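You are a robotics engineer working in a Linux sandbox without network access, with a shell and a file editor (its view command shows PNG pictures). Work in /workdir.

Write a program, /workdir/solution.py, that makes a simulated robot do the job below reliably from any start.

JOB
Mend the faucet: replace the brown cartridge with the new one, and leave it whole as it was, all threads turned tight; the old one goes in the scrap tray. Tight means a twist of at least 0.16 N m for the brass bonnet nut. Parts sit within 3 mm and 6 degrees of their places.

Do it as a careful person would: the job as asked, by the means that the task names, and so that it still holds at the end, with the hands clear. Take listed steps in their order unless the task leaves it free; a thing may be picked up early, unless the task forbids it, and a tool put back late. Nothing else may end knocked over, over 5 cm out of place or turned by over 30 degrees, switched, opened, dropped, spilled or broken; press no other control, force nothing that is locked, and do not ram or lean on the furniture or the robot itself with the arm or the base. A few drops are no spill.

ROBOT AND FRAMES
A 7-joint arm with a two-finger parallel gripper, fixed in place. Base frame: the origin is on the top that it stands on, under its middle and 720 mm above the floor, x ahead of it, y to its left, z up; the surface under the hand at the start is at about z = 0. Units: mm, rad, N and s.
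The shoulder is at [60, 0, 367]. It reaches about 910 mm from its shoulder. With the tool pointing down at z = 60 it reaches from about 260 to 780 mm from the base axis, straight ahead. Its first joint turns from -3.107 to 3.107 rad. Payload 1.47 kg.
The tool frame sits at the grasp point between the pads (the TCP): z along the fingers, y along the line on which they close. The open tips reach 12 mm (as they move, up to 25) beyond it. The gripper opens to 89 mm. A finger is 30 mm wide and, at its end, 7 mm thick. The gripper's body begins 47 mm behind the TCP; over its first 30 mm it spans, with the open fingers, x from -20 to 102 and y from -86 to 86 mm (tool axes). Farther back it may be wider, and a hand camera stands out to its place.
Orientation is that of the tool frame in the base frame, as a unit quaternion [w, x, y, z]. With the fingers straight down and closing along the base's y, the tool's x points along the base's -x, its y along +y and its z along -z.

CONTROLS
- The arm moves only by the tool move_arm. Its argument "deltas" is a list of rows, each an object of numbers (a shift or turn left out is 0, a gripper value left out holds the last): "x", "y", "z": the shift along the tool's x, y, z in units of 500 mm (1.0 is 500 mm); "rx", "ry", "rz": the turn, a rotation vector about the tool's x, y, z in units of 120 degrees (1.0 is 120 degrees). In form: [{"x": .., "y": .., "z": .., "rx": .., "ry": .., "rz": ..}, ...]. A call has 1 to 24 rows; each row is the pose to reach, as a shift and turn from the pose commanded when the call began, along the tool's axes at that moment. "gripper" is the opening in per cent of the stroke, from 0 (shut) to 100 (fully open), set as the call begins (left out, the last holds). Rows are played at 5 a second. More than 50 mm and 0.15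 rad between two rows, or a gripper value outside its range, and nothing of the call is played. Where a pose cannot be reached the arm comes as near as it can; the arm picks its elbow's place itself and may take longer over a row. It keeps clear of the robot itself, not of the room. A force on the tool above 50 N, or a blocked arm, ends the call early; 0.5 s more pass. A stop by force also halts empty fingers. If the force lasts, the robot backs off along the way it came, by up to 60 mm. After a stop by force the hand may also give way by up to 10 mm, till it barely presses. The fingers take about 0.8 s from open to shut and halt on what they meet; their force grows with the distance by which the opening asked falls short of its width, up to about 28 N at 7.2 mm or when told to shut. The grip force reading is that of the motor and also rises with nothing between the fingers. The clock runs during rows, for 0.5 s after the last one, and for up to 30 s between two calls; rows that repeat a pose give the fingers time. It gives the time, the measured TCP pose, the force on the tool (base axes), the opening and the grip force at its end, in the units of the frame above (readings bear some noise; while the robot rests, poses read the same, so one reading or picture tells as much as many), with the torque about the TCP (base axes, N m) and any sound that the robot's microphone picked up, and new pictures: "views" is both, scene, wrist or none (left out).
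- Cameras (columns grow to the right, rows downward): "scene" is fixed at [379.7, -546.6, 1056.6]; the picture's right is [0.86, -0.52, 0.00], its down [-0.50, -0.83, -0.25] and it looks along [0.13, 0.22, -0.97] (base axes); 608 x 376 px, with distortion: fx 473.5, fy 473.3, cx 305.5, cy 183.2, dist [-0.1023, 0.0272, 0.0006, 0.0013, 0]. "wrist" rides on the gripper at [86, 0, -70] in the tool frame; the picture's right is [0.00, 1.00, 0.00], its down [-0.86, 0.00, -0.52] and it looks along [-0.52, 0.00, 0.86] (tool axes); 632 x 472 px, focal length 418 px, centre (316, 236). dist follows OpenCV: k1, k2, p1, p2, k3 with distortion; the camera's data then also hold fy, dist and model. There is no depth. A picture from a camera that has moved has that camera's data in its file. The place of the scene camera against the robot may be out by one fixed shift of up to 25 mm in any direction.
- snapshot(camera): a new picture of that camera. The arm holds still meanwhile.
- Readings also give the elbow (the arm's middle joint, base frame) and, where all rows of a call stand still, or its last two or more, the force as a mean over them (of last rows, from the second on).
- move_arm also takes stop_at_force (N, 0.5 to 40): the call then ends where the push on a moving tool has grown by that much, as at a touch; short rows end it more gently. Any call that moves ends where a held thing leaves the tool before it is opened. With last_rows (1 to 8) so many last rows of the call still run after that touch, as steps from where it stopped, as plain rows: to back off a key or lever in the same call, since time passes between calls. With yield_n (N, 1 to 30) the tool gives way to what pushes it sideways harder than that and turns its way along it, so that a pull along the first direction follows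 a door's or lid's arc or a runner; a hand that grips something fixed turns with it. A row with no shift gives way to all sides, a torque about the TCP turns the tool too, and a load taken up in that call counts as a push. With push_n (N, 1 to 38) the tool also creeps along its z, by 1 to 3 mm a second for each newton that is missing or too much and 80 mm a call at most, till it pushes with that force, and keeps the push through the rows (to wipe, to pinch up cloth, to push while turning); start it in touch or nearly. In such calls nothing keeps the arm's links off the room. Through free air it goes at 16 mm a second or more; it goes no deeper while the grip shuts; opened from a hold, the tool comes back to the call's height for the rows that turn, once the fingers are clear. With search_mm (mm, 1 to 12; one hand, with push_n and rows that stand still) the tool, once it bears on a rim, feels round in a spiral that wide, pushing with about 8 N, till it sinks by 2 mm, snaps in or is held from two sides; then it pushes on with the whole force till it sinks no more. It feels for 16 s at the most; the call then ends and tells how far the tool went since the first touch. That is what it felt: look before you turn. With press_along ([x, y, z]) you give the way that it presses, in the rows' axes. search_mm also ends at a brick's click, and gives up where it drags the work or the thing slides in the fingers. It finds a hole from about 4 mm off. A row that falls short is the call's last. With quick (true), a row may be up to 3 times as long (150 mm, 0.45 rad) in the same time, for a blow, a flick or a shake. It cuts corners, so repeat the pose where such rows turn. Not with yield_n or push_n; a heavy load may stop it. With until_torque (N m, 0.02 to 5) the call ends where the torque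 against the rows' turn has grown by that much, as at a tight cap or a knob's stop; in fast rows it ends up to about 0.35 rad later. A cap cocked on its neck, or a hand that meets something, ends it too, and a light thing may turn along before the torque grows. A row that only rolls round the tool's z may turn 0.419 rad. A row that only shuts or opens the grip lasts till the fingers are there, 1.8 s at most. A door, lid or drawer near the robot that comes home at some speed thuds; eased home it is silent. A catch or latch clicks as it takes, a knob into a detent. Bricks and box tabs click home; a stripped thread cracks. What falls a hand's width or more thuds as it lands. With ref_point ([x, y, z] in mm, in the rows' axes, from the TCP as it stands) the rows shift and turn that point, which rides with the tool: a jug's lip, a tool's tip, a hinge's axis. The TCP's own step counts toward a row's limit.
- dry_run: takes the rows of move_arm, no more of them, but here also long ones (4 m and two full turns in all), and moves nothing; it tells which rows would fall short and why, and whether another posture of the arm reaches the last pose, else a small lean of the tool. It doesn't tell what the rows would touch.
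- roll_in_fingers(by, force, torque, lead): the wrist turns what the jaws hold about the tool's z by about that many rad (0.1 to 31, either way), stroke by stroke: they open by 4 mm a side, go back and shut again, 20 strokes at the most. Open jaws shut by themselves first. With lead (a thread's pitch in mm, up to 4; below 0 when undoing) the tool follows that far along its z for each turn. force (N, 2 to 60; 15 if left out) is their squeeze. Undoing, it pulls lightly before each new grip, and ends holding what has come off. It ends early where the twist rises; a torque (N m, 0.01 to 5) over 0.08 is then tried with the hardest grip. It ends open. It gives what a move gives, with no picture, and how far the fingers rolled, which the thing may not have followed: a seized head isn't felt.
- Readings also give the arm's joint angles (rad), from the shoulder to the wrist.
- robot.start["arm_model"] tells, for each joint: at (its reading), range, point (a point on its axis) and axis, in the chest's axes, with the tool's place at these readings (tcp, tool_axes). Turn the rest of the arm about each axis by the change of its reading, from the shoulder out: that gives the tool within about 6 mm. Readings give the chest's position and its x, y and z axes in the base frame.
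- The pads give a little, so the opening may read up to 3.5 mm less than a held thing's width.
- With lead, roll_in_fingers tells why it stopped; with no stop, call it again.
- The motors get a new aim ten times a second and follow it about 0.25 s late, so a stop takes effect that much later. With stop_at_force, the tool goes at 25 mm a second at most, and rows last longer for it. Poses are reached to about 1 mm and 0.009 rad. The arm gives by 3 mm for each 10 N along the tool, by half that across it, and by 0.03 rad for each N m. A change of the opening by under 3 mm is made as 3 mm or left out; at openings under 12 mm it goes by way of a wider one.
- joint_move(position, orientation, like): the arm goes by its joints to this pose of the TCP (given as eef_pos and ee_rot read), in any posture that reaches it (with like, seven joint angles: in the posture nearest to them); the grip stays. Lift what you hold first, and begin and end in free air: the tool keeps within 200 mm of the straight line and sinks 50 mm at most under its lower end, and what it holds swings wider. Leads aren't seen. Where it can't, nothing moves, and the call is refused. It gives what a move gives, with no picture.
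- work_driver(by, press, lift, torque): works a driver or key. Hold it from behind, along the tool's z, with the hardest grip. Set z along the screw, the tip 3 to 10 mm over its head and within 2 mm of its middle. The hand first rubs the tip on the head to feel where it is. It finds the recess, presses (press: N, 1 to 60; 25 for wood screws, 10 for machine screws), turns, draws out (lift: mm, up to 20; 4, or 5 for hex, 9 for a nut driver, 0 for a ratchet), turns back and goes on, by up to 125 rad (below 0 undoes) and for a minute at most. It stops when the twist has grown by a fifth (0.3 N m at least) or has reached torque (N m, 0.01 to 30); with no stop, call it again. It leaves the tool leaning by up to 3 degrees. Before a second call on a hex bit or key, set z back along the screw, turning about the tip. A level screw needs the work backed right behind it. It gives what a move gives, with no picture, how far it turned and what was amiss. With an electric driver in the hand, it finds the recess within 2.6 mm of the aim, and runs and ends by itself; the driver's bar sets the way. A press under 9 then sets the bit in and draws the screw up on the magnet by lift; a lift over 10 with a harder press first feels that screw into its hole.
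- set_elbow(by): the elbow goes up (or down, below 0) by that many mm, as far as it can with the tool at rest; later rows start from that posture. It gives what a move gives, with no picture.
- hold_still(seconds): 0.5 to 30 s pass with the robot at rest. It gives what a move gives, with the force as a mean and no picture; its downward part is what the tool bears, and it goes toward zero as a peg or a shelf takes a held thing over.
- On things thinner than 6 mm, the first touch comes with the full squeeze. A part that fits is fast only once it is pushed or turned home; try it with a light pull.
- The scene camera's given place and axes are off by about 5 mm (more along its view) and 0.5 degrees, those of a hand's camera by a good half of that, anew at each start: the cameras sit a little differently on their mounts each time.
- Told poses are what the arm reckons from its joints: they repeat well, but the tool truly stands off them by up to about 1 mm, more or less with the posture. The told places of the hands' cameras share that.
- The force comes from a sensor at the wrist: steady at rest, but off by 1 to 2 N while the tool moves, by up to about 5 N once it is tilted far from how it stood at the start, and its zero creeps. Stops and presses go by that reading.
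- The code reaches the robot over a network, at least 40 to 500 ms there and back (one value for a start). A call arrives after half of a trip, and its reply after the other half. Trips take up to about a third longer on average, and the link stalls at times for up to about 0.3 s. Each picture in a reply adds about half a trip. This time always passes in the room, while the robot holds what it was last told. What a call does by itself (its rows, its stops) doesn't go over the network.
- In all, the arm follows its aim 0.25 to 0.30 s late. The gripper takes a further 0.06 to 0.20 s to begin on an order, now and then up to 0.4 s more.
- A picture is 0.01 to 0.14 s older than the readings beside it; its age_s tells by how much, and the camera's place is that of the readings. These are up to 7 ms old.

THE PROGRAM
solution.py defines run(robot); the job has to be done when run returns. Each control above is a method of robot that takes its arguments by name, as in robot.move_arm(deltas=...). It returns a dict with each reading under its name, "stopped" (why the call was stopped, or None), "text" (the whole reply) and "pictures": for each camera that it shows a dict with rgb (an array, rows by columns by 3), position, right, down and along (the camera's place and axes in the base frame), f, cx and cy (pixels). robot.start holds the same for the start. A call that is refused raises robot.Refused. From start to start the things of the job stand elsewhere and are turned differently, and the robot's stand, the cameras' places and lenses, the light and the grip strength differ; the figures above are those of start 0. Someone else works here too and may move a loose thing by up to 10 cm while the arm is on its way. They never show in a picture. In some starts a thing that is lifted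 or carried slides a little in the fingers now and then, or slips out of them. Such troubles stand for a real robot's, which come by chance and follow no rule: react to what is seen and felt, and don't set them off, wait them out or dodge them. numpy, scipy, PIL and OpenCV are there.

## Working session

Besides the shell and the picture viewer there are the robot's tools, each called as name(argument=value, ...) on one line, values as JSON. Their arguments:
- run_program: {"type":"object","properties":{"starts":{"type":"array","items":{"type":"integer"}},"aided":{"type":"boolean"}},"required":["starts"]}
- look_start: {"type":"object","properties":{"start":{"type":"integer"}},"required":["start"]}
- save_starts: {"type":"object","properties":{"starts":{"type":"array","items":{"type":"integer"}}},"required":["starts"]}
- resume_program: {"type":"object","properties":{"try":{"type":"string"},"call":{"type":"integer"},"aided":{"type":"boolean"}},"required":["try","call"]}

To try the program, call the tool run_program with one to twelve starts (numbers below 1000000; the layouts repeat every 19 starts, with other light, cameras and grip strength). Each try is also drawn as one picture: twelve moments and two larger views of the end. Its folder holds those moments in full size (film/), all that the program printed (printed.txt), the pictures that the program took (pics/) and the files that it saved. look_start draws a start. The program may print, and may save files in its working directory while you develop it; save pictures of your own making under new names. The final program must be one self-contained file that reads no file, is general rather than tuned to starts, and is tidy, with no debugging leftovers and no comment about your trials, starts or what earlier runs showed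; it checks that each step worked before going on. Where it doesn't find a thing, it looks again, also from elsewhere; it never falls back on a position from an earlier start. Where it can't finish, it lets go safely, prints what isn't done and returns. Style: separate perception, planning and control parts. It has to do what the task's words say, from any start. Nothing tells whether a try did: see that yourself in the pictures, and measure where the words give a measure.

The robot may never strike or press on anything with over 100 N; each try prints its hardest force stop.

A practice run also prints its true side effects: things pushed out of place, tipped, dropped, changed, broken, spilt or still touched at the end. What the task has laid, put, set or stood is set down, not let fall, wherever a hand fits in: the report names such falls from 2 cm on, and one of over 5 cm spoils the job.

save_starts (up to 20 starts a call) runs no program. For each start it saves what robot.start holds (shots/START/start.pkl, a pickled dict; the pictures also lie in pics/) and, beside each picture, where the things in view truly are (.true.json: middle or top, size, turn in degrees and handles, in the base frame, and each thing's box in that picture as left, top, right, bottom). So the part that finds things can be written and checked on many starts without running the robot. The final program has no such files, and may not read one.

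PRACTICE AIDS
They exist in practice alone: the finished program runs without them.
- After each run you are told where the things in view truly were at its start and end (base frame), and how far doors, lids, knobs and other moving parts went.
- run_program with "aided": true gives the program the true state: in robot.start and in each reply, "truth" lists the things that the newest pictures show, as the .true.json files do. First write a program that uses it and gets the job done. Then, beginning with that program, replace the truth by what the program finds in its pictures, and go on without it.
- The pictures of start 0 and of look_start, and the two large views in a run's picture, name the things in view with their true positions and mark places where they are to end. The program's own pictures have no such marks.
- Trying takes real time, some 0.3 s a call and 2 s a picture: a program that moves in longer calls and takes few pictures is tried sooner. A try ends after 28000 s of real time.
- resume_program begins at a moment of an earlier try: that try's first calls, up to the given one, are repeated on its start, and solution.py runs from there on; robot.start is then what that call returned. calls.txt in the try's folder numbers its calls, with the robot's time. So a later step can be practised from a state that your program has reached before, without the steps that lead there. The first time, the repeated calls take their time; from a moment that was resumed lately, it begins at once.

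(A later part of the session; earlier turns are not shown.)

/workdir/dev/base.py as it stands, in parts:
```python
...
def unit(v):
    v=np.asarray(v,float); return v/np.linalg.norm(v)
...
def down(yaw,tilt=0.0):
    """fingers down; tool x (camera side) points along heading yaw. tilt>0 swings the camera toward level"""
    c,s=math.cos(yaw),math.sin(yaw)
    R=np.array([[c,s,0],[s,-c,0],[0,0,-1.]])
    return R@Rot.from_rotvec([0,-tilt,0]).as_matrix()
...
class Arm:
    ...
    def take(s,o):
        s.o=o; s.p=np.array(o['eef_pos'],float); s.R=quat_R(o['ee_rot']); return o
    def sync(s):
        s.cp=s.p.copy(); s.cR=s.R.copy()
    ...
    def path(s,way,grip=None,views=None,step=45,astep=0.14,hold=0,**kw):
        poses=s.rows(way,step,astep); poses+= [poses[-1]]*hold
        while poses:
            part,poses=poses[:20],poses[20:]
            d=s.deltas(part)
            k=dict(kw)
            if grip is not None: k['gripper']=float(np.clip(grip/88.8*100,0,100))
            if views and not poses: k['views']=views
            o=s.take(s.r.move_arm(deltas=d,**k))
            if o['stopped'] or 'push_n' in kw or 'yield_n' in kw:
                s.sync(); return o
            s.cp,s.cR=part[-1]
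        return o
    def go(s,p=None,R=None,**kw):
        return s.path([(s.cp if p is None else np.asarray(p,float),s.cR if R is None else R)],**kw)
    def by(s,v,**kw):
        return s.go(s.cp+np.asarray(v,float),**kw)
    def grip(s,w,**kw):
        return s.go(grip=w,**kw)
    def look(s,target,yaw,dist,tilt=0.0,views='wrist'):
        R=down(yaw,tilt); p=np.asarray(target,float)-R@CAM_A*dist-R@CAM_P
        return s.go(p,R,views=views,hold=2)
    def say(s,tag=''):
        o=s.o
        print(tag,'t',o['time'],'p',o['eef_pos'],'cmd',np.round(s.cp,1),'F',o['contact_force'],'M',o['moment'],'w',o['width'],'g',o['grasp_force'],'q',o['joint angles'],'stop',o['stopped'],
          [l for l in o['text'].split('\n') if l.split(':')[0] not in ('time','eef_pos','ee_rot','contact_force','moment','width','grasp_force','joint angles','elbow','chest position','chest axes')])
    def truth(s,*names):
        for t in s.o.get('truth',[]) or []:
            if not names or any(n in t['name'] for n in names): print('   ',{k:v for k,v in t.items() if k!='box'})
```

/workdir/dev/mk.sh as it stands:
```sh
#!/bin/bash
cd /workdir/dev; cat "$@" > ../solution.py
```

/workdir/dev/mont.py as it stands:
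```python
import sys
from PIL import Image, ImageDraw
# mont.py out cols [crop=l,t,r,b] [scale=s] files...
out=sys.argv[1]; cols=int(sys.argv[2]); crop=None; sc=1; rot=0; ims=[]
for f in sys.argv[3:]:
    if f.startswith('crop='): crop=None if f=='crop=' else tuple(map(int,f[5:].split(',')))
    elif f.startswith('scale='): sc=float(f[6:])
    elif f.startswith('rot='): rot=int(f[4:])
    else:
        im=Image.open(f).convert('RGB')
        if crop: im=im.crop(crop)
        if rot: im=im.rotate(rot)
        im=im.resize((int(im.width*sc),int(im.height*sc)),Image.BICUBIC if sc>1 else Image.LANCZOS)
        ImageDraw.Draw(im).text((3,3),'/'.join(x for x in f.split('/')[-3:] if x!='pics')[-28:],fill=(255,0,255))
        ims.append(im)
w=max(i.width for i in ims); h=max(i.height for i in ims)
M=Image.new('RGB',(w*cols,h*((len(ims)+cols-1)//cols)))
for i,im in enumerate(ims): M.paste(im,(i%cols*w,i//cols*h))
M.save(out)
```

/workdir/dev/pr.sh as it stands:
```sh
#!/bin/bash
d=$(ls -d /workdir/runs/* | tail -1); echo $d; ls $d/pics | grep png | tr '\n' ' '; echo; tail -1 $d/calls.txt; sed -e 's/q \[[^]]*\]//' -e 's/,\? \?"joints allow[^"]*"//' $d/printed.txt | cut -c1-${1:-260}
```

run_program(starts=[0], aided=true)

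```text
start 0: the program ran to its end; ended at 65 s after 40 calls; force stops 0; side effects: fa lever is still touched; picture: runs/004_start0/film.png
truly, at the start (base frame, mm): faucet body middle [355.0, -315.0, 62.0], turned 0.0 degrees; new cartridge middle [752.0, -188.0, 52.0], turned 130.0 degrees; chrome faucet lever middle [355.0, -318.0, 169.0], turned 0.0 degrees; chrome dome cover middle [355.0, -288.0, 127.0], turned 0.0 degrees; scrap tray top [598.0, -380.0, 16.0], turned -83.0 degrees
truly, at the end (base frame, mm): faucet body middle [355.0, -315.0, 62.0], turned 0.0 degrees; new cartridge middle [752.0, -188.0, 52.0], turned 130.0 degrees; chrome faucet lever middle [355.0, -318.0, 229.0], turned 0.0 degrees; chrome dome cover middle [355.0, -288.0, 127.0], turned 0.0 degrees; scrap tray top [598.0, -380.0, 16.0], turned -83.0 degrees; faucet parts board middle [442.0, -305.0, 6.0], turned -1.0 degrees; leaflet middle [457.0, -31.0, 133.0], turned 2.0 degrees; scrap tray middle [598.0, -380.0, 25.0], turned -83.0 degrees
]
pull t 57.6 p [354.9, -286.3, 193.1] cmd [ 355.  -288.   193.5] F [-0.2, 0.0, -0.7] M [0.01, -0.04, 0.01] w 31.9 g 28.0 q [-1.049, 0.026, 0.278, 2.44, -0.014, 0.674, 0.813] stop None ['mean force: [-0.2, 0.03, -0.66]', "joints allow a turn about the tool's z of: [2.094, -3.84]"]
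pull t 58.8 p [355.2, -286.5, 195.9] cmd [ 355. -288.  196.] F [-0.2, 0.0, -0.6] M [0.02, -0.03, -0.01] w 31.9 g 28.0 q [-1.049, 0.021, 0.278, 2.438, -0.01, 0.682, 0.812] stop None ['mean force: [-0.11, 0.05, -0.62]', "joints allow a turn about the tool's z of: [2.094, -3.84]"]
pull t 60.0 p [354.7, -286.2, 198.6] cmd [ 355.  -288.   198.5] F [0.0, 0.0, -0.8] M [0.03, -0.01, 0.0] w 31.9 g 27.5 q [-1.047, 0.012, 0.278, 2.436, -0.007, 0.691, 0.808] stop None ['mean force: [-0.13, 0.05, -0.73]', "joints allow a turn about the tool's z of: [2.094, -3.84]"]
pull t 61.2 p [354.7, -286.2, 201.3] cmd [ 355. -288.  201.] F [0.0, 0.0, -0.6] M [0.01, -0.01, 0.0] w 31.9 g 27.8 q [-1.047, 0.007, 0.278, 2.435, -0.005, 0.7, 0.806] stop None ['mean force: [-0.21, 0.02, -0.65]', "joints allow a turn about the tool's z of: [2.094, -3.84]"]
pull t 62.5 p [354.9, -286.7, 202.8] cmd [ 355.  -288.   203.5] F [-0.2, 0.0, -0.9] M [0.01, -0.05, 0.01] w 31.9 g 27.7 q [-1.047, 0.003, 0.276, 2.433, -0.003, 0.705, 0.805] stop None ['mean force: [-0.21, -0.02, -0.7]', "joints allow a turn about the tool's z of: [2.269, -3.84]"]
pull t 63.7 p [354.7, -286.3, 205.7] cmd [ 355. -288.  206.] F [-0.3, 0.1, -0.6] M [0.0, -0.04, -0.01] w 31.9 g 28.3 q [-1.047, -0.003, 0.276, 2.429, 0.0, 0.714, 0.803] stop None ['mean force: [-0.23, 0.05, -0.75]', "joints allow a turn about the tool's z of: [2.094, -3.84]"]
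up t 64.5 p [354.7, -286.2, 245.5] cmd [ 355. -288.  246.] F [-0.3, -0.1, -0.7] M [0.02, -0.05, 0.0] w 31.9 g 27.9 q [-1.038, -0.086, 0.265, 2.386, 0.03, 0.838, 0.78] stop None ["joints allow a turn about the tool's z of: [2.269, -3.84]"]
    {'name': 'faucet body', 'centre': [355.0, -315.0, 62.0], 'size': [150.0, 185.0, 99.0], 'yaw': 0.0, 'tilt': 0, 'foot_top_z': [12.0, 111.0]}
    {'name': 'new cartridge', 'centre': [752.0, -188.0, 52.0], 'size': [25.0, 25.0, 79.0], 'yaw': 130.0, 'tilt': 0, 'foot_top_z': [12.0, 91.0]}
    {'name': 'chrome faucet lever', 'centre': [355.0, -317.0, 229.0], 'size': [32.0, 91.0, 23.0], 'yaw': 0.0, 'tilt': 5, 'foot_top_z': [214.0, 244.0]}
    {'name': 'chrome dome cover', 'centre': [355.0, -288.0, 127.0], 'size': [50.0, 50.0, 56.0], 'yaw': 0.0, 'tilt': 0, 'foot_top_z': [99.0, 156.0]}
```

```bash
/workdir/dev/pr.sh
```

```text
/workdir/runs/004_start0
000_scene.png 000_wrist.png 005_wrist.png 009_wrist.png 013_wrist.png 017_wrist.png 020_wrist.png 024_wrist.png 028_wrist.png 032_wrist.png 037_wrist.png 038_wrist.png 039_wrist.png 050_scene.png 050_wrist.png 
40 64.5 s move_arm
touch 88 t 13.0 p [149.4, -400.7, 24.3] cmd [ 149.4 -400.7   24.3] F [-0.2, 0.1, 0.6] M [-0.01, -0.01, 0.0] w 88.8 g 0.5  stop stopped in row 10: the force on the tool changed by as much as was asked; the commanded pose now lies on the row's line, as far along
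    t 14.1 p [149.4, -400.7, 24.4] cmd [ 149.4 -400.7   24.3] F [-0.2, 0.1, 0.4] M [-0.01, -0.03, -0.01] w 88.8 g 0.0  stop None ['mean force: [-0.15, 0.24, 0.69]']
touch 70 t 18.1 p [150.2, -400.2, 30.7] cmd [ 150.2 -400.2   30.7] F [-0.2, 0.3, 0.7] M [-0.02, 0.0, 0.01] w 70.0 g 0.1  stop stopped in row 8: the force on the tool changed by as much as was asked; the commanded pose now lies on the row's line, as far along a
    t 19.1 p [150.3, -400.0, 30.7] cmd [ 150.2 -400.2   30.7] F [-0.1, 0.1, 0.8] M [0.0, -0.01, 0.01] w 70.0 g 0.0  stop None ['mean force: [-0.16, 0.07, 0.64]']
touch 55 t 22.9 p [150.3, -400.0, 33.8] cmd [ 150.3 -400.    33.8] F [-0.2, -0.2, 0.9] M [0.01, -0.05, -0.02] w 54.8 g 0.0  stop stopped in row 7: the force on the tool changed by as much as was asked; the commanded pose now lies on the row's line, as far alon
    t 23.9 p [150.2, -399.9, 33.8] cmd [ 150.3 -400.    33.8] F [-0.1, -0.4, 0.9] M [-0.02, -0.04, -0.01] w 54.8 g 0.5  stop None ['mean force: [-0.06, -0.47, 0.72]']
touch 45 t 27.6 p [149.9, -400.2, 35.6] cmd [ 149.9 -400.2   35.6] F [-0.2, -0.2, 1.0] M [0.03, -0.02, -0.01] w 44.9 g 0.2  stop stopped in row 6: the force on the tool changed by as much as was asked; the commanded pose now lies on the row's line, as far alon
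    t 28.7 p [149.9, -400.0, 35.7] cmd [ 149.9 -400.2   35.6] F [-0.2, -0.3, 0.8] M [0.04, -0.03, -0.01] w 44.9 g 0.1  stop None ['mean force: [-0.2, -0.31, 0.75]']
touch 35 t 32.3 p [150.1, -399.7, 36.6] cmd [ 150.1 -399.7   36.6] F [-0.3, 0.1, 1.0] M [-0.01, -0.04, 0.01] w 34.8 g 0.1  stop stopped in row 6: the force on the tool changed by as much as was asked; the commanded pose now lies on the row's line, as far along
    t 33.4 p [150.0, -399.5, 36.6] cmd [ 150.1 -399.7   36.6] F [-0.4, 0.1, 0.1] M [-0.01, -0.06, 0.0] w 34.8 g 0.0  stop None ['mean force: [-0.34, 0.22, 0.62]']
touch 25 t 37.0 p [149.9, -400.5, 37.3] cmd [ 149.9 -400.5   37.3] F [-0.2, 0.0, 0.0] M [0.01, -0.04, 0.0] w 24.8 g 0.1  stop stopped in row 6: the force on the tool changed by as much as was asked; the commanded pose now lies on the row's line, as far along a
    t 38.1 p [149.9, -400.3, 37.3] cmd [ 149.9 -400.5   37.3] F [-0.2, 0.2, 0.5] M [0.02, -0.03, -0.01] w 24.8 g 0.0  stop None ['mean force: [-0.25, 0.13, 0.57]']
touch 15 t 41.7 p [150.0, -399.9, 37.2] cmd [ 150.  -399.9   37.2] F [-0.3, 0.4, 1.0] M [0.03, -0.03, -0.01] w 14.8 g 0.1  stop stopped in row 6: the force on the tool changed by as much as was asked; the commanded pose now lies on the row's line, as far along
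    t 42.7 p [150.1, -399.9, 37.2] cmd [ 150.  -399.9   37.2] F [-0.2, 0.2, 0.7] M [0.0, -0.01, 0.0] w 14.8 g 0.0  stop None ['mean force: [-0.23, 0.22, 0.88]']
touch 0 t 46.5 p [149.8, -400.3, 36.2] cmd [ 149.8 -400.3   36.2] F [-0.1, 0.0, 0.3] M [-0.01, -0.03, -0.01] w 0.0 g 22.2  stop stopped in row 6: the force on the tool changed by as much as was asked; the commanded pose now lies on the row's line, as far along
    t 47.6 p [149.7, -400.0, 36.3] cmd [ 149.8 -400.3   36.2] F [-0.3, 0.3, 1.0] M [0.0, -0.04, -0.01] w 0.0 g 21.9  stop None ['mean force: [-0.22, 0.11, 0.7]']
    {'name': 'chrome faucet lever', 'centre': [355.0, -318.0, 169.0], 'size': [32.0, 91.0, 23.0], 'yaw': 0.0, 'tilt': 5, 'foot_top_z': [154.0, 185.0]}
    {'name': 'chrome dome cover', 'centre': [355.0, -288.0, 127.0], 'size': [50.0, 50.0, 56.0], 'yaw': 0.0, 'tilt': 0, 'foot_top_z': [99.0, 156.0]}
at lever t 52.5 p [354.8, -286.3, 185.8] cmd [ 355. -288.  186.] F [-0.3, -0.2, 0.1] M [0.03, -0.05, 0.0] w 60.4 g 0.0  stop None ['mean force: [-0.06, -0.31, -0.3]']
grip t 53.9 p [354.8, -286.3, 185.9] cmd [ 355. -288.  186.] F [-0.3, 0.2, 0.4] M [0.0, -0.03, 0.0] w 31.9 g 28.2  stop None ['mean force: [-0.21, -0.05, 0.13]']
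pull t 55.2 p [355.0, -286.2, 187.8] cmd [ 355.  -288.   188.5] F [-0.4, 0.3, -0.8] M [0.01, -0.04, 0.0] w 31.9 g 27.9  stop None ['mean force: [0.19, -0.65, -3.74]']
pull t 56.4 p [355.0, -286.4, 190.3] cmd [ 355. -288.  191.] F [-0.1, 0.1, -0.8] M [0.01, -0.02, -0.01] w 31.9 g 27.9  stop None ['mean force: [-0.18, 0.03, -0.7]']
pull t 57.6 p [354.9, -286.3, 193.1] cmd [ 355.  -288.   193.5] F [-0.2, 0.0, -0.7] M [0.01, -0.04, 0.01] w 31.9 g 28.0  stop None ['mean force: [-0.2, 0.03, -0.66]']
pull t 58.8 p [355.2, -286.5, 195.9] cmd [ 355. -288.  196.] F [-0.2, 0.0, -0.6] M [0.02, -0.03, -0.01] w 31.9 g 28.0  stop None ['mean force: [-0.11, 0.05, -0.62]']
pull t 60.0 p [354.7, -286.2, 198.6] cmd [ 355.  -288.   198.5] F [0.0, 0.0, -0.8] M [0.03, -0.01, 0.0] w 31.9 g 27.5  stop None ['mean force: [-0.13, 0.05, -0.73]']
pull t 61.2 p [354.7, -286.2, 201.3] cmd [ 355. -288.  201.] F [0.0, 0.0, -0.6] M [0.01, -0.01, 0.0] w 31.9 g 27.8  stop None ['mean force: [-0.21, 0.02, -0.65]']
pull t 62.5 p [354.9, -286.7, 202.8] cmd [ 355.  -288.   203.5] F [-0.2, 0.0, -0.9] M [0.01, -0.05, 0.01] w 31.9 g 27.7  stop None ['mean force: [-0.21, -0.02, -0.7]']
pull t 63.7 p [354.7, -286.3, 205.7] cmd [ 355. -288.  206.] F [-0.3, 0.1, -0.6] M [0.0, -0.04, -0.01] w 31.9 g 28.3  stop None ['mean force: [-0.23, 0.05, -0.75]']
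up t 64.5 p [354.7, -286.2, 245.5] cmd [ 355. -288.  246.] F [-0.3, -0.1, -0.7] M [0.02, -0.05, 0.0] w 31.9 g 27.9  stop None []
    {'name': 'faucet body', 'centre': [355.0, -315.0, 62.0], 'size': [150.0, 185.0, 99.0], 'yaw': 0.0, 'tilt': 0, 'foot_top_z': [12.0, 111.0]}
    {'name': 'new cartridge', 'centre': [752.0, -188.0, 52.0], 'size': [25.0, 25.0, 79.0], 'yaw': 130.0, 'tilt': 0, 'foot_top_z': [12.0, 91.0]}
    {'name': 'chrome faucet lever', 'centre': [355.0, -317.0, 229.0], 'size': [32.0, 91.0, 23.0], 'yaw': 0.0, 'tilt': 5, 'foot_top_z': [214.0, 244.0]}
    {'name': 'chrome dome cover', 'centre': [355.0, -288.0, 127.0], 'size': [50.0, 50.0, 56.0], 'yaw': 0.0, 'tilt': 0, 'foot_top_z': [99.0, 156.0]}
```

```bash
cd /workdir/runs/004_start0; head -1 printed.txt | cut -c200-; P=pics; python ../../dev/mont.py /tmp/a.png 3 scale=0.9 $P/005_wrist.png $P/028_wrist.png $P/037_wrist.png $P/038_wrist.png $P/039_wrist.png $P/050_wrist.png
```

```text
he force on the tool changed by as much as was asked; the commanded pose now lies on the row's line, as far along as the tool got ["joints allow a turn about the tool's z of: [3.665, -4.189]", "stopped in row 10: the force on the tool changed by as much as was asked; the commanded pose now lies on the row's line, as far along as the tool got"]
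```

View /tmp/a.png

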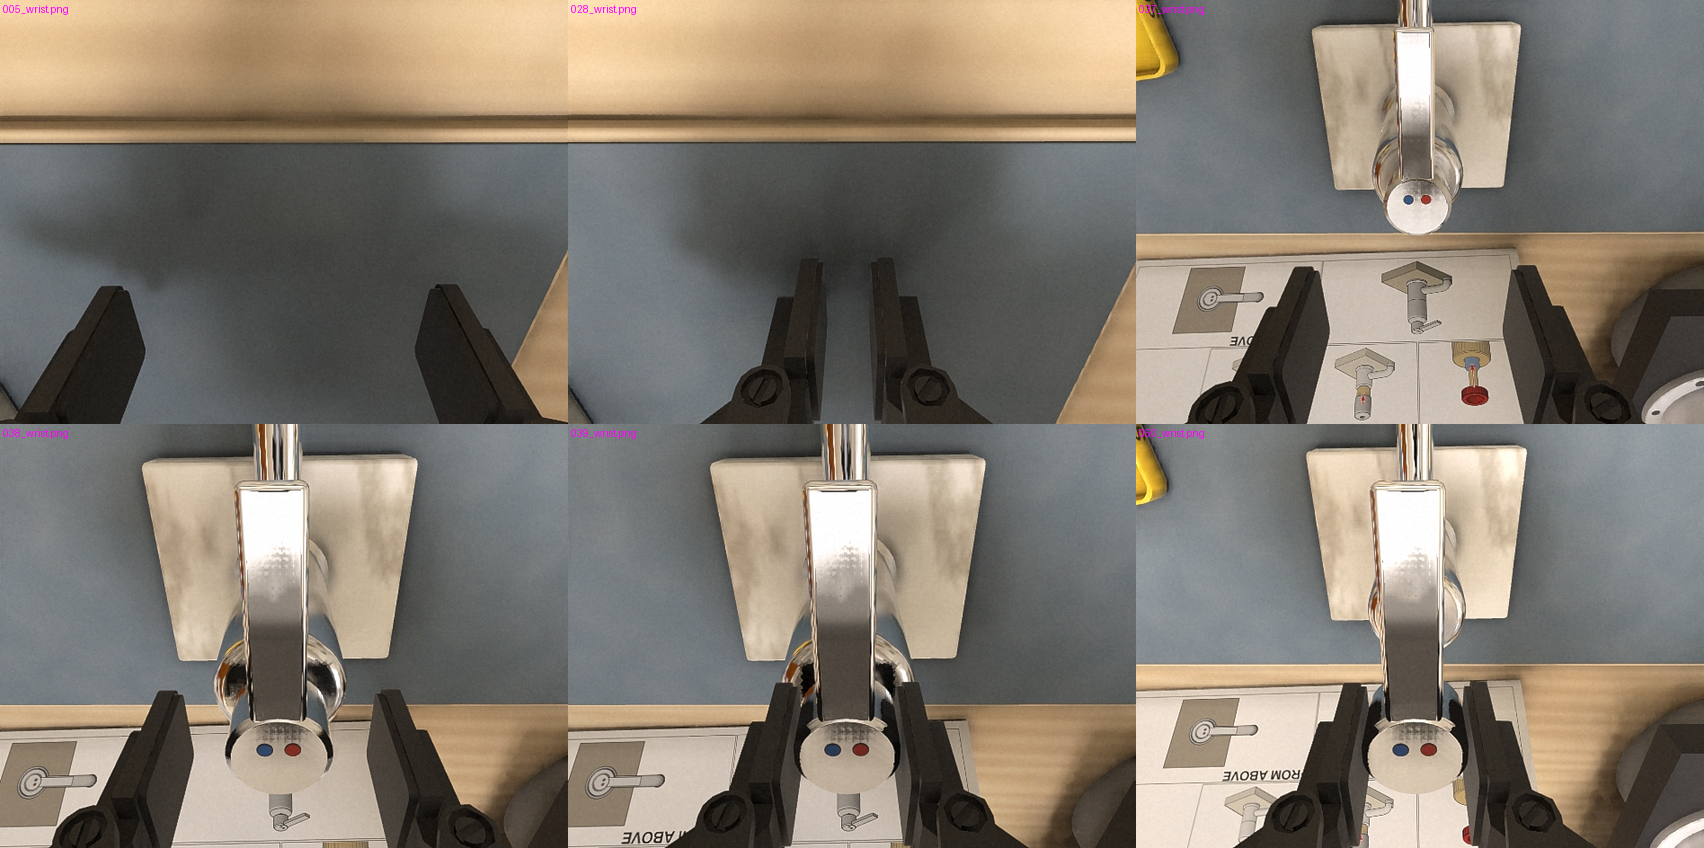

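```bash
cd /workdir/dev; python - <<'EOF'
s=open('base.py').read()
s=s.replace("""            if o['stopped'] or 'push_n' in kw or 'yield_n' in kw:
                s.sync(); return o
""","""            if o['stopped'] and "row's line" in o['stopped'] and np.linalg.norm(part[-1][0]-s.cp)>0.1:
                u=unit(part[-1][0]-s.cp); s.cp=s.cp+u*((s.p-s.cp)@u); return o
            if o['stopped'] or 'push_n' in kw or 'yield_n' in kw:
                s.sync(); return o
""")
s=s.replace("""    def truth(s,*names):""","""    def lay(s,xy,z0,z1,w,up=260):
        s.go([s.cp[0],s.cp[1],up]); s.go([xy[0],xy[1],up]); s.go([xy[0],xy[1],z0])
        s.go([xy[0],xy[1],z1],stop_at_force=2.5,step=3); s.say('laid')
        s.grip(w,hold=2); s.by([0,0,60],views='wrist')
    def truth(s,*names):""")
s=s.replace("'stop',o['stopped'],","'stop',(o['stopped'] or '')[:20],")
open('base.py','w').write(s)
EOF
cat > e3.py <<'EOF'
def run(robot):
    a=Arm(robot)
    Y=-np.pi/2
    a.go([355,-288,300],down(Y),grip=60)
    a.go([355,-288,186],hold=2); a.say('at lever')
    a.grip(0); a.say('grip')
    a.by([0,0,10],step=2); a.by([0,0,40]); a.say('up')
    a.lay([110,-330],50,30,60); a.truth('lever')
    a.go([110,-330,260],grip=75); a.go([355,-288,260],views='wrist'); a.truth('lever','dome','body','cartr')
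    a.go([355,-288,220],views='wrist')
    a.go([355,-288,148],hold=2,views='wrist'); a.say('at dome')
    a.grip(0,views='wrist'); a.say('grip')
    for i in range(8):
        a.by([0,0,1.5],hold=3); a.say('pull')
    a.by([0,0,80],views='both'); a.say('up'); a.truth('lever','dome','body','cartr')
    a.lay([200,-400],70,45,75); a.truth('dome')
    a.go([200,-400,260]); a.go([355,-288,260],views='wrist'); a.truth()
    a.go([355,-288,215],views='wrist')
    a.look([355,-288,135],Y,190,0.7); a.say('side')
    a.go([355,-288,260],down(Y))
EOF
./mk.sh base.py e3.py
```

```text
(no output)
```

run_program(starts=[0], aided=true)

```text
start 0: the program ran to its end; ended at 59 s after 36 calls; force stops 0; side effects: none; picture: runs/005_start0/film.png
truly, at the start (base frame, mm): faucet body middle [355.0, -315.0, 62.0], turned 0.0 degrees; new cartridge middle [752.0, -188.0, 52.0], turned 130.0 degrees; chrome faucet lever middle [355.0, -318.0, 169.0], turned 0.0 degrees; chrome dome cover middle [355.0, -288.0, 127.0], turned 0.0 degrees; scrap tray top [598.0, -380.0, 16.0], turned -83.0 degrees
truly, at the end (base frame, mm): faucet body middle [355.0, -315.0, 62.0], turned 0.0 degrees; new cartridge middle [752.0, -188.0, 52.0], turned 130.0 degrees; red limit ring middle [355.0, -288.0, 144.0], turned 0.0 degrees; chrome faucet lever middle [109.0, -359.0, 24.0], turned 0.0 degrees; brass bonnet nut middle [355.0, -288.0, 122.0], turned 0.0 degrees; chrome dome cover middle [200.0, -401.0, 40.0], turned 0.0 degrees; brown cartridge middle [355.0, -288.0, 135.0], turned 0.0 degrees; scrap tray top [598.0, -380.0, 16.0], turned -83.0 degrees; faucet parts board middle [442.0, -305.0, 6.0], turned -1.0 degrees; leaflet middle [457.0,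 -31.0, 133.0], turned 2.0 degrees; scrap tray middle [598.0, -380.0, 25.0], turned -83.0 degrees
idge', 'centre': [355.0, -288.0, 135.0], 'size': [25.0, 25.0, 79.0], 'yaw': 0.0, 'tilt': 0, 'foot_top_z': [95.0, 174.0]}
laid t 46.9 p [200.2, -401.3, 61.7] cmd [ 200.  -400.    61.7] F [-0.2, 0.2, 0.6] M [-0.03, -0.03, 0.01] w 49.9 g 27.7 q [-1.19, 0.433, -0.037, 2.398, 0.047, 0.309, 0.3] stop stopped in row 5: th ["joints allow a turn about the tool's z of: [3.491, -4.189]", "stopped in row 5: the force on the tool changed by as much as was asked; the commanded pose now lies on the row's line, as far along as the tool got"]
    {'name': 'chrome dome cover', 'centre': [200.0, -401.0, 40.0], 'size': [50.0, 50.0, 56.0], 'yaw': 0.0, 'tilt': 0, 'foot_top_z': [12.0, 69.0]}
    {'name': 'faucet body', 'centre': [355.0, -315.0, 62.0], 'size': [150.0, 185.0, 99.0], 'yaw': 0.0, 'tilt': 0, 'foot_top_z': [12.0, 111.0]}
    {'name': 'new cartridge', 'centre': [752.0, -188.0, 52.0], 'size': [25.0, 25.0, 79.0], 'yaw': 130.0, 'tilt': 0, 'foot_top_z': [12.0, 91.0]}
    {'name': 'red limit ring', 'centre': [355.0, -288.0, 144.0], 'size': [28.0, 28.0, 8.0], 'yaw': 0.0, 'tilt': 0, 'foot_top_z': [140.0, 148.0]}
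    {'name': 'chrome faucet lever', 'centre': [109.0, -359.0, 24.0], 'size': [32.0, 91.0, 23.0], 'yaw': 0.0, 'tilt': 0, 'foot_top_z': [12.0, 35.0]}
    {'name': 'brass bonnet nut', 'centre': [355.0, -288.0, 122.0], 'size': [42.0, 42.0, 37.0], 'yaw': 0.0, 'tilt': 0, 'foot_top_z': [103.0, 140.0]}
    {'name': 'chrome dome cover', 'centre': [200.0, -401.0, 40.0], 'size': [50.0, 50.0, 56.0], 'yaw': 0.0, 'tilt': 0, 'foot_top_z': [12.0, 69.0]}
    {'name': 'brown cartridge', 'centre': [355.0, -288.0, 135.0], 'size': [25.0, 25.0, 79.0], 'yaw': 0.0, 'tilt': 0, 'foot_top_z': [95.0, 174.0]}
    {'name': 'scrap tray', 'top': [598.0, -380.0, 16.0], 'size': [120.0, 90.0], 'yaw': -83.0}
    {'name': 'faucet parts board', 'centre': [442.0, -305.0, 6.0], 'size': [800.0, 300.0, 12.0], 'yaw': -1.0, 'tilt': 0, 'foot_top_z': [0.0, 12.0]}
    {'name': 'leaflet', 'centre': [457.0, -31.0, 133.0], 'size': [420.0, 193.0, 265.0], 'yaw': 2.0, 'tilt': 0, 'foot_top_z': [0.0, 265.0]}
    {'name': 'scrap tray', 'centre': [598.0, -380.0, 25.0], 'size': [130.0, 100.0, 25.0], 'yaw': -83.0, 'tilt': 0, 'foot_top_z': [12.0, 37.0]}
side t 57.3 p [355.2, -357.3, 197.3] cmd [ 355.  -357.1  197.7] F [0.0, -0.1, -0.2] M [0.04, -0.01, 0.01] w 74.8 g 0.1 q [-1.143, 0.625, 0.113, 1.597, 0.278, 1.545, 0.445] stop  ['mean force: [-0.09, -0.27, -0.04]', "joints allow a turn about the tool's z of: [2.793, -4.363]"]
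```

```bash
/workdir/dev/pr.sh | head -36
```

```text
/workdir/runs/005_start0
000_scene.png 000_wrist.png 013_wrist.png 016_wrist.png 017_wrist.png 019_wrist.png 020_wrist.png 031_scene.png 031_wrist.png 038_wrist.png 041_wrist.png 042_wrist.png 043_wrist.png 
36 58.9 s move_arm
at lever t 4.6 p [355.1, -287.7, 186.0] cmd [ 355. -288.  186.] F [-0.1, -0.2, 0.0] M [0.03, -0.01, -0.01] w 60.0 g 0.1  stop  ['mean force: [0.14, -0.37, -0.45]']
grip t 6.6 p [355.1, -287.8, 186.1] cmd [ 355. -288.  186.] F [0.0, 0.0, 0.0] M [0.02, -0.01, 0.0] w 31.9 g 27.8  stop  ['mean force: [-0.03, -0.05, 0.01]']
up t 9.0 p [354.8, -287.9, 236.0] cmd [ 355. -288.  236.] F [0.0, -0.2, -0.7] M [0.03, -0.02, 0.0] w 31.9 g 27.4  stop  []
laid t 15.3 p [109.6, -329.7, 38.9] cmd [ 110.  -330.    38.9] F [0.0, 0.4, 0.9] M [0.0, -0.01, 0.0] w 31.9 g 27.9  stop stopped in row 6: th [, "stopped in row 6: the force on the tool changed by as much as was asked; the commanded pose now lies on the row's 
    {'name': 'chrome faucet lever', 'centre': [109.0, -359.0, 24.0], 'size': [32.0, 91.0, 23.0], 'yaw': 0.0, 'tilt': 0, 'foot_top_z': [12.0, 35.0]}
    {'name': 'faucet body', 'centre': [355.0, -315.0, 62.0], 'size': [150.0, 185.0, 99.0], 'yaw': 0.0, 'tilt': 0, 'foot_top_z': [12.0, 111.0]}
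    {'name': 'new cartridge', 'centre': [752.0, -188.0, 52.0], 'size': [25.0, 25.0, 79.0], 'yaw': 130.0, 'tilt': 0, 'foot_top_z': [12.0, 91.0]}
    {'name': 'chrome faucet lever', 'centre': [109.0, -359.0, 24.0], 'size': [32.0, 91.0, 23.0], 'yaw': 0.0, 'tilt': 0, 'foot_top_z': [12.0, 35.0]}
    {'name': 'chrome dome cover', 'centre': [355.0, -288.0, 127.0], 'size': [50.0, 50.0, 56.0], 'yaw': 0.0, 'tilt': 0, 'foot_top_z': [99.0, 156.0]}
    {'name': 'brown cartridge', 'centre': [355.0, -288.0, 135.0], 'size': [25.0, 25.0, 79.0], 'yaw': 0.0, 'tilt': 0, 'foot_top_z': [95.0, 174.0]}
at dome t 25.1 p [354.4, -288.4, 148.6] cmd [ 355. -288.  148.] F [-0.1, -0.1, -0.1] M [0.02, -0.02, -0.01] w 75.1 g 0.0  stop  ['mean force: [0.06, -0.19, -0.34]']
grip t 27.2 p [354.7, -288.4, 148.8] cmd [ 355. -288.  148.] F [-0.8, 0.9, 2.8] M [0.03, -0.02, 0.0] w 49.9 g 28.3  stop  ['mean force: [-0.41, 0.53, 1.61]']
pull t 28.7 p [354.7, -288.4, 148.9] cmd [ 355.  -288.   149.5] F [0.4, -0.6, -2.9] M [0.0, -0.06, 0.0] w 49.9 g 27.6  stop  ['mean force: [0.71, -0.75, -2.6]']
pull t 30.1 p [354.7, -288.4, 148.9] cmd [ 355. -288.  151.] F [0.9, -1.0, -6.1] M [0.0, -0.04, 0.0] w 49.9 g 27.7  stop  ['mean force: [1.08, -1.2, -5.89]']
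pull t 31.5 p [354.9, -288.1, 152.9] cmd [ 355.  -288.   152.5] F [-0.1, 0.0, -0.3] M [0.01, 0.0, 0.0] w 49.9 g 27.5  stop  ['mean force: [-0.31, 0.12, -0.19]', 'heard: pop']
pull t 32.9 p [354.9, -288.3, 154.5] cmd [ 355. -288.  154.] F [-0.1, 0.0, -0.5] M [0.0, -0.03, 0.0] w 49.9 g 27.9  stop  ['mean force: [-0.15, 0.01, -0.42]']
pull t 34.3 p [354.7, -288.2, 155.5] cmd [ 355.  -288.   155.5] F [-0.1, 0.2, -0.3] M [-0.02, -0.02, 0.0] w 49.9 g 27.1  stop  ['mean force: [-0.08, 0.12, -0.41]']
pull t 35.8 p [354.9, -288.3, 157.2] cmd [ 355. -288.  157.] F [-0.2, 0.1, -0.4] M [-0.01, -0.03, -0.01] w 49.9 g 28.2  stop  ['mean force: [-0.24, 0.09, -0.42]']
pull t 37.1 p [354.8, -288.3, 159.1] cmd [ 355.  -288.   158.5] F [-0.1, -0.1, -0.3] M [0.02, -0.02, 0.0] w 49.9 g 27.7  stop  ['mean force: [-0.2, 0.04, -0.36]']
pull t 38.6 p [354.8, -288.4, 160.0] cmd [ 355. -288.  160.] F [-0.1, 0.0, -0.3] M [0.0, -0.02, -0.01] w 49.9 g 27.9  stop  ['mean force: [-0.13, -0.01, -0.33]']
up t 39.6 p [354.5, -287.9, 239.9] cmd [ 355. -288.  240.] F [-0.2, -0.1, -0.5] M [0.02, -0.01, -0.01] w 49.9 g 27.8  stop  []
    {'name': 'faucet body', 'centre': [355.0, -315.0, 62.0], 'size': [150.0, 185.0, 99.0], 'yaw': 0.0, 'tilt': 0, 'foot_top_z': [12.0, 111.0]}
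    {'name': 'new cartridge', 'centre': [752.0, -188.0, 52.0], 'size': [25.0, 25.0, 79.0], 'yaw': 130.0, 'tilt': 0, 'foot_top_z': [12.0, 91.0]}
    {'name': 'chrome faucet lever', 'centre': [109.0, -359.0, 24.0], 'size': [32.0, 91.0, 23.0], 'yaw': 0.0, 'tilt': 0, 'foot_top_z': [12.0, 35.0]}
    {'name': 'chrome dome cover', 'centre': [354.0, -288.0, 219.0], 'size': [50.0, 50.0, 56.0], 'yaw': 0.0, 'tilt': 0, 'foot_top_z': [190.0, 247.0]}
    {'name': 'brown cartridge', 'centre': [355.0, -288.0, 135.0], 'size': [25.0, 25.0, 79.0], 'yaw': 0.0, 'tilt': 0, 'foot_top_z': [95.0, 174.0]}
laid t 46.9 p [200.2, -401.3, 61.7] cmd [ 200.  -400.    61.7] F [-0.2, 0.2, 0.6] M [-0.03, -0.03, 0.01] w 49.9 g 27.7  stop stopped in row 5: th [, "stopped in row 5: the force on the tool changed by as much as was asked; the commanded pose now lies on the ro
    {'name': 'chrome dome cover', 'centre': [200.0, -401.0, 40.0], 'size': [50.0, 50.0, 56.0], 'yaw': 0.0, 'tilt': 0, 'foot_top_z': [12.0, 69.0]}
    {'name': 'faucet body', 'centre': [355.0, -315.0, 62.0], 'size': [150.0, 185.0, 99.0], 'yaw': 0.0, 'tilt': 0, 'foot_top_z': [12.0, 111.0]}
    {'name': 'new cartridge', 'centre': [752.0, -188.0, 52.0], 'size': [25.0, 25.0, 79.0], 'yaw': 130.0, 'tilt': 0, 'foot_top_z': [12.0, 91.0]}
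    {'name': 'red limit ring', 'centre': [355.0, -288.0, 144.0], 'size': [28.0, 28.0, 8.0], 'yaw': 0.0, 'tilt': 0, 'foot_top_z': [140.0, 148.0]}
    {'name': 'chrome faucet lever', 'centre': [109.0, -359.0, 24.0], 'size': [32.0, 91.0, 23.0], 'yaw': 0.0, 'tilt': 0, 'foot_top_z': [12.0, 35.0]}
    {'name': 'brass bonnet nut', 'centre': [355.0, -288.0, 122.0], 'size': [42.0, 42.0, 37.0], 'yaw': 0.0, 'tilt': 0, 'foot_top_z': [103.0, 140.0]}
```

```bash
cd /workdir/runs/005_start0; P=pics; python ../../dev/mont.py /tmp/a.png 3 crop=166,86,466,386 scale=1.7 $P/013_wrist.png $P/016_wrist.png $P/017_wrist.png $P/038_wrist.png $P/042_wrist.png $P/043_wrist.png
```

```text
(no output)
```

View /tmp/a.png

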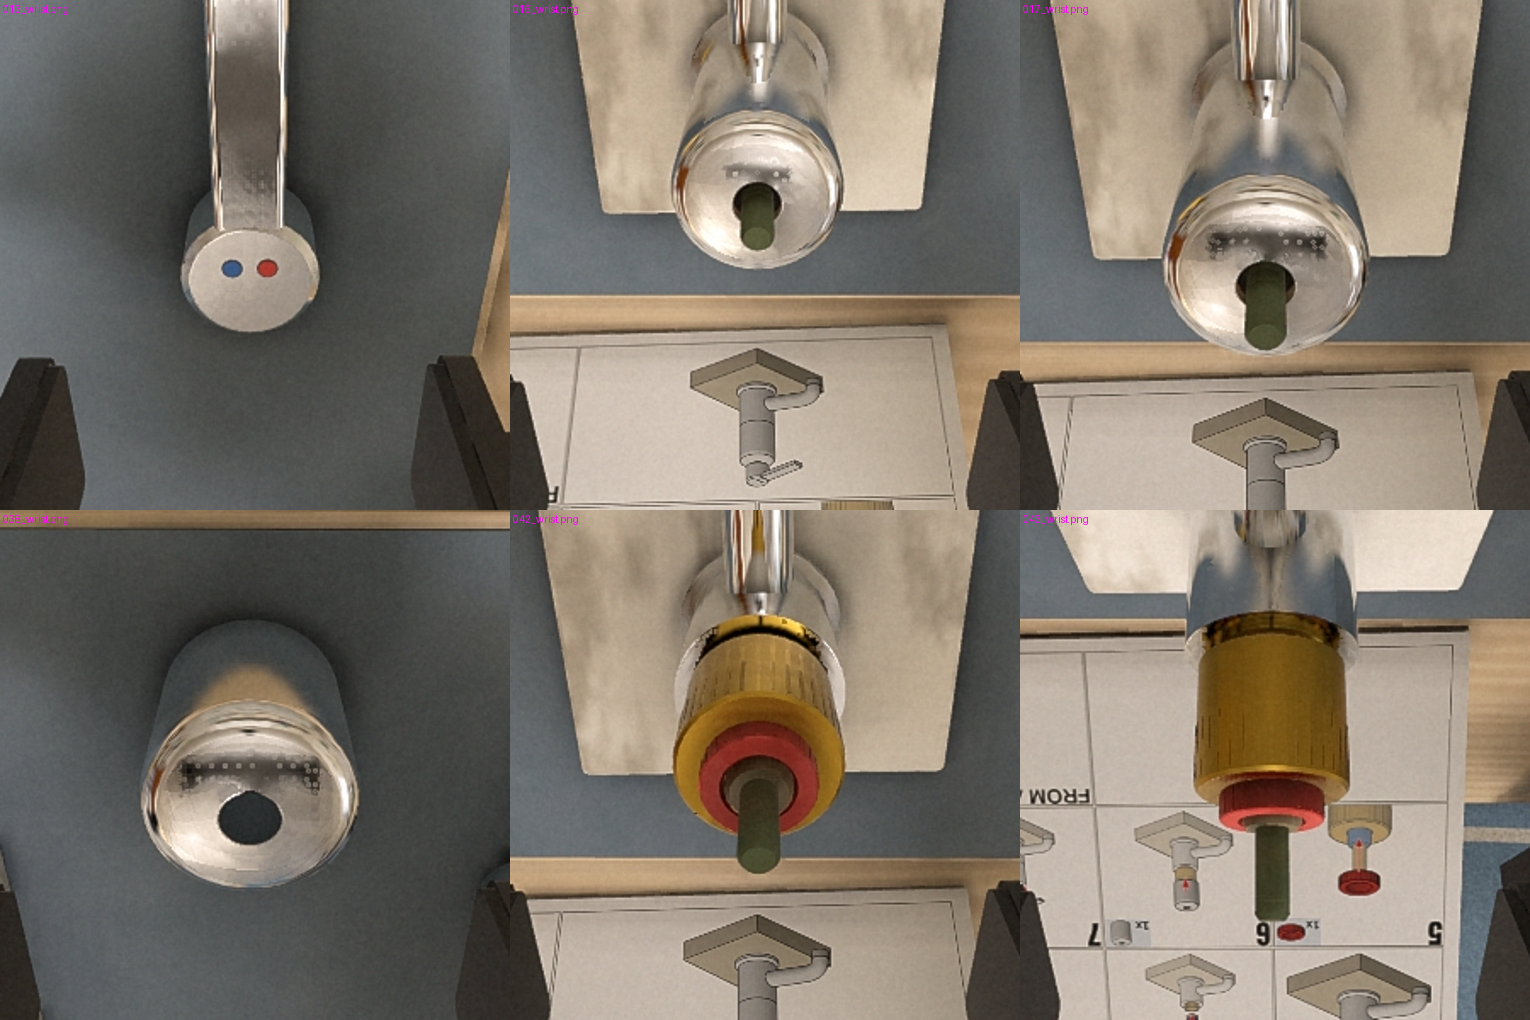

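```bash
cd /workdir/dev; python - <<'EOF'
s=open('base.py').read()
s=s.replace("""[l for l in o['text'].split('\\n') if l.split(':')[0] not in""","""[l for l in o['text'].split('\\n') if not l.startswith('joints allow') and "row's line" not in l and l.split(':')[0] not in""")
s=s.replace("""'q',o['joint angles'],""","""'q7',o['joint angles'][6],""")
s=s.replace("print('   ',{k:v for k,v in t.items() if k!='box'})","print('   ',[v for k,v in t.items() if k!='box'])")
open('base.py','w').write(s)
EOF
cat > e4.py <<'EOF'
def run(robot):
    a=Arm(robot)
    Y=-np.pi/2
    a.go([355,-288,200],down(Y),grip=45,hold=2); a.say('x')
    a.go([355,-288,166.5],hold=2,views='wrist'); a.say('at ring')
    a.grip(0,views='wrist'); a.say('grip')
    for i in range(4):
        a.by([0,0,1.5],hold=3); a.say('pull')
    a.by([0,0,40],views='wrist'); a.say('up'); a.truth('ring','cartr')
    a.lay([110,-220],48,30,45); a.truth('ring')
    a.go([110,-220,260],grip=60); a.go([355,-288,260]); a.go([355,-288,215],views='wrist'); a.truth('nut','cartr')
    a.go([355,-288,140],hold=2,views='wrist'); a.say('at nut')
    a.grip(0); a.say('grip')
    for i in range(4):
        a.take(robot.roll_in_fingers(by=-6.28,force=30,lead=-2)); a.sync(); a.say('roll')
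        a.take(robot.snapshot(camera='wrist')); a.truth('nut')
        if 'off' in a.o['text']: break
EOF
./mk.sh base.py e4.py
```

```text
(no output)
```

resume_program(try="005_start0", call=36, aided=true)

```text
start 0: the program crashed; ended at 120 s after 21 calls; force stops 0; side effects: none; picture: runs/006_start0/film.png
truly, at the start (base frame, mm): faucet body middle [355.0, -315.0, 62.0], turned 0.0 degrees; new cartridge middle [752.0, -188.0, 52.0], turned 130.0 degrees; chrome faucet lever middle [355.0, -318.0, 169.0], turned 0.0 degrees; chrome dome cover middle [355.0, -288.0, 127.0], turned 0.0 degrees; scrap tray top [598.0, -380.0, 16.0], turned -83.0 degrees
truly, at the end (base frame, mm): faucet body middle [355.0, -315.0, 62.0], turned 0.0 degrees; new cartridge middle [752.0, -188.0, 52.0], turned 130.0 degrees; red limit ring middle [110.0, -221.0, 16.0], turned 0.0 degrees; chrome faucet lever middle [109.0, -359.0, 24.0], turned 0.0 degrees; brass bonnet nut middle [355.0, -288.0, 123.0], turned 1.0 degrees; chrome dome cover middle [200.0, -401.0, 40.0], turned 0.0 degrees; brown cartridge middle [355.0, -288.0, 135.0], turned 0.0 degrees; scrap tray top [598.0, -380.0, 16.0], turned -83.0 degrees; faucet parts board middle [442.0, -305.0, 6.0], turned -1.0 degrees; leaflet middle [457.0, -31.0, 133.0], turned 2.0 degrees; scrap tray middle [598.0, -380.0, 25.0], turned -83.0 degrees
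 -288.   169.5] F [-0.1, -0.1, 0.1] M [0.01, -0.01, -0.01] w 28.1 g 28.0 q7 0.82 stop  ['mean force: [-0.1, -0.05, -0.05]']
pull t 67.6 p [355.4, -287.9, 171.4] cmd [ 355. -288.  171.] F [-0.2, -0.1, 0.0] M [0.0, -0.05, -0.01] w 28.1 g 28.0 q7 0.819 stop  ['mean force: [-0.11, -0.13, -0.03]']
pull t 69.0 p [355.5, -288.0, 172.4] cmd [ 355.  -288.   172.5] F [-0.2, -0.1, -0.1] M [0.02, -0.03, 0.0] w 28.1 g 28.8 q7 0.819 stop  ['mean force: [-0.18, -0.07, -0.09]']
up t 69.8 p [355.7, -287.1, 212.8] cmd [ 355.  -288.   212.5] F [-0.1, 0.1, 0.1] M [0.0, -0.03, 0.0] w 28.1 g 27.8 q7 0.794 stop  []
    ['new cartridge', [752.0, -188.0, 52.0], [25.0, 25.0, 79.0], 130.0, 0, [12.0, 91.0]]
    ['red limit ring', [356.0, -287.0, 190.0], [28.0, 28.0, 8.0], 0.0, 0, [186.0, 195.0]]
    ['brown cartridge', [355.0, -288.0, 135.0], [25.0, 25.0, 79.0], 0.0, 0, [95.0, 174.0]]
laid t 76.9 p [110.4, -220.6, 38.6] cmd [ 110.  -220.    38.6] F [-0.2, 0.0, 0.5] M [0.01, -0.04, 0.01] w 28.1 g 28.1 q7 0.244 stop stopped in row 6: th []
    ['red limit ring', [110.0, -221.0, 16.0], [28.0, 28.0, 8.0], 0.0, 0, [12.0, 20.0]]
    ['new cartridge', [752.0, -188.0, 52.0], [25.0, 25.0, 79.0], 130.0, 0, [12.0, 91.0]]
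    ['brass bonnet nut', [355.0, -288.0, 122.0], [42.0, 42.0, 37.0], 0.0, 0, [103.0, 140.0]]
    ['brown cartridge', [355.0, -288.0, 135.0], [25.0, 25.0, 79.0], 0.0, 0, [95.0, 174.0]]
at nut t 85.5 p [355.7, -288.2, 139.7] cmd [ 355. -288.  140.] F [-0.1, 0.0, 0.2] M [0.0, -0.02, 0.0] w 60.0 g 0.0 q7 0.974 stop  ['mean force: [0.17, -0.07, -0.17]']
grip t 87.3 p [354.9, -288.3, 139.8] cmd [ 355. -288.  140.] F [-2.2, -1.7, 0.1] M [-0.01, -0.06, 0.03] w 42.0 g 27.5 q7 0.976 stop  ['mean force: [-1.69, -0.82, 0.39]']
roll t 120.2 p [354.9, -288.1, 140.9] cmd [ 354.9 -288.1  140.9] F [0.0, 0.1, 0.0] M [-0.02, -0.01, 0.0] w 63.1 g 0.1 q7 -2.053 stop  ['mean force: [-0.04, 0.18, 0.12]', 'fingers rolled: -6.283', 'strokes: 4']
Traceback (most recent call last):
  File "solution.py", line 89, in run
    a.take(robot.snapshot(camera='wrist')); a.truth('nut')
    ~~~~~~^^^^^^^^^^^^^^^^^^^^^^^^^^^^^^^^
  File "solution.py", line 20, in take
    s.o=o; s.p=np.array(o['eef_pos'],float); s.R=quat_R(o['ee_rot']); return o
                        ~^^^^^^^^^^^
KeyError: 'eef_pos'
```

```bash
/workdir/dev/pr.sh 420| head -18
```

```text
/workdir/runs/006_start0
049_wrist.png 050_wrist.png 057_wrist.png 064_wrist.png 068_wrist.png 069_wrist.png 074_wrist.png 
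57 120.2 s snapshot
x t 60.3 p [355.5, -287.7, 200.8] cmd [ 355. -288.  200.] F [-0.2, 0.1, 0.1] M [-0.01, -0.03, 0.0] w 44.9 g 0.1 q7 0.805 stop  ['mean force: [0.1, -0.17, -0.26]']
at ring t 61.5 p [355.6, -288.0, 166.7] cmd [ 355.  -288.   166.5] F [-0.3, 0.0, 0.0] M [0.0, -0.04, 0.01] w 44.9 g 0.1 q7 0.822 stop  ['mean force: [0.02, -0.12, -0.33]']
grip t 63.3 p [355.5, -287.9, 166.8] cmd [ 355.  -288.   166.5] F [-0.2, -0.1, 0.2] M [0.02, -0.03, 0.0] w 28.1 g 27.4 q7 0.822 stop  ['mean force: [-0.2, 0.02, 0.18]']
pull t 64.8 p [355.7, -287.9, 168.6] cmd [ 355. -288.  168.] F [-0.1, -0.2, -0.1] M [0.03, -0.02, -0.01] w 28.1 g 28.3 q7 0.82 stop  ['mean force: [-0.15, -0.09, -0.01]']
pull t 66.2 p [355.6, -288.0, 169.5] cmd [ 355.  -288.   169.5] F [-0.1, -0.1, 0.1] M [0.01, -0.01, -0.01] w 28.1 g 28.0 q7 0.82 stop  ['mean force: [-0.1, -0.05, -0.05]']
pull t 67.6 p [355.4, -287.9, 171.4] cmd [ 355. -288.  171.] F [-0.2, -0.1, 0.0] M [0.0, -0.05, -0.01] w 28.1 g 28.0 q7 0.819 stop  ['mean force: [-0.11, -0.13, -0.03]']
pull t 69.0 p [355.5, -288.0, 172.4] cmd [ 355.  -288.   172.5] F [-0.2, -0.1, -0.1] M [0.02, -0.03, 0.0] w 28.1 g 28.8 q7 0.819 stop  ['mean force: [-0.18, -0.07, -0.09]']
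up t 69.8 p [355.7, -287.1, 212.8] cmd [ 355.  -288.   212.5] F [-0.1, 0.1, 0.1] M [0.0, -0.03, 0.0] w 28.1 g 27.8 q7 0.794 stop  []
    ['new cartridge', [752.0, -188.0, 52.0], [25.0, 25.0, 79.0], 130.0, 0, [12.0, 91.0]]
    ['red limit ring', [356.0, -287.0, 190.0], [28.0, 28.0, 8.0], 0.0, 0, [186.0, 195.0]]
    ['brown cartridge', [355.0, -288.0, 135.0], [25.0, 25.0, 79.0], 0.0, 0, [95.0, 174.0]]
laid t 76.9 p [110.4, -220.6, 38.6] cmd [ 110.  -220.    38.6] F [-0.2, 0.0, 0.5] M [0.01, -0.04, 0.01] w 28.1 g 28.1 q7 0.244 stop stopped in row 6: th []
    ['red limit ring', [110.0, -221.0, 16.0], [28.0, 28.0, 8.0], 0.0, 0, [12.0, 20.0]]
    ['new cartridge', [752.0, -188.0, 52.0], [25.0, 25.0, 79.0], 130.0, 0, [12.0, 91.0]]
    ['brass bonnet nut', [355.0, -288.0, 122.0], [42.0, 42.0, 37.0], 0.0, 0, [103.0, 140.0]]
```

```bash
cd /workdir/dev; python - <<'EOF'
s=open('base.py').read()
s=s.replace("""        s.o=o; s.p=""","""        s.o=o
        if 'eef_pos' not in o: return o
        s.p=""")
open('base.py','w').write(s)
EOF
cat > e5.py <<'EOF'
def run(robot):
    a=Arm(robot)
    Y=-np.pi/2
    for i in range(8):
        a.take(robot.roll_in_fingers(by=-6.28,force=30,lead=-2)); a.sync(); a.say('roll'); w=a.o['width']; print(a.o['ee_rot'])
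        a.take(robot.snapshot(camera='wrist')); a.truth('nut')
        if w<45: break
    a.by([0,0,5],hold=2,step=2); a.say('lift')
    a.by([0,0,75],views='wrist'); a.say('lift'); a.truth('nut','cartr','wash')
EOF
./mk.sh base.py e5.py
```

```text
(no output)
```

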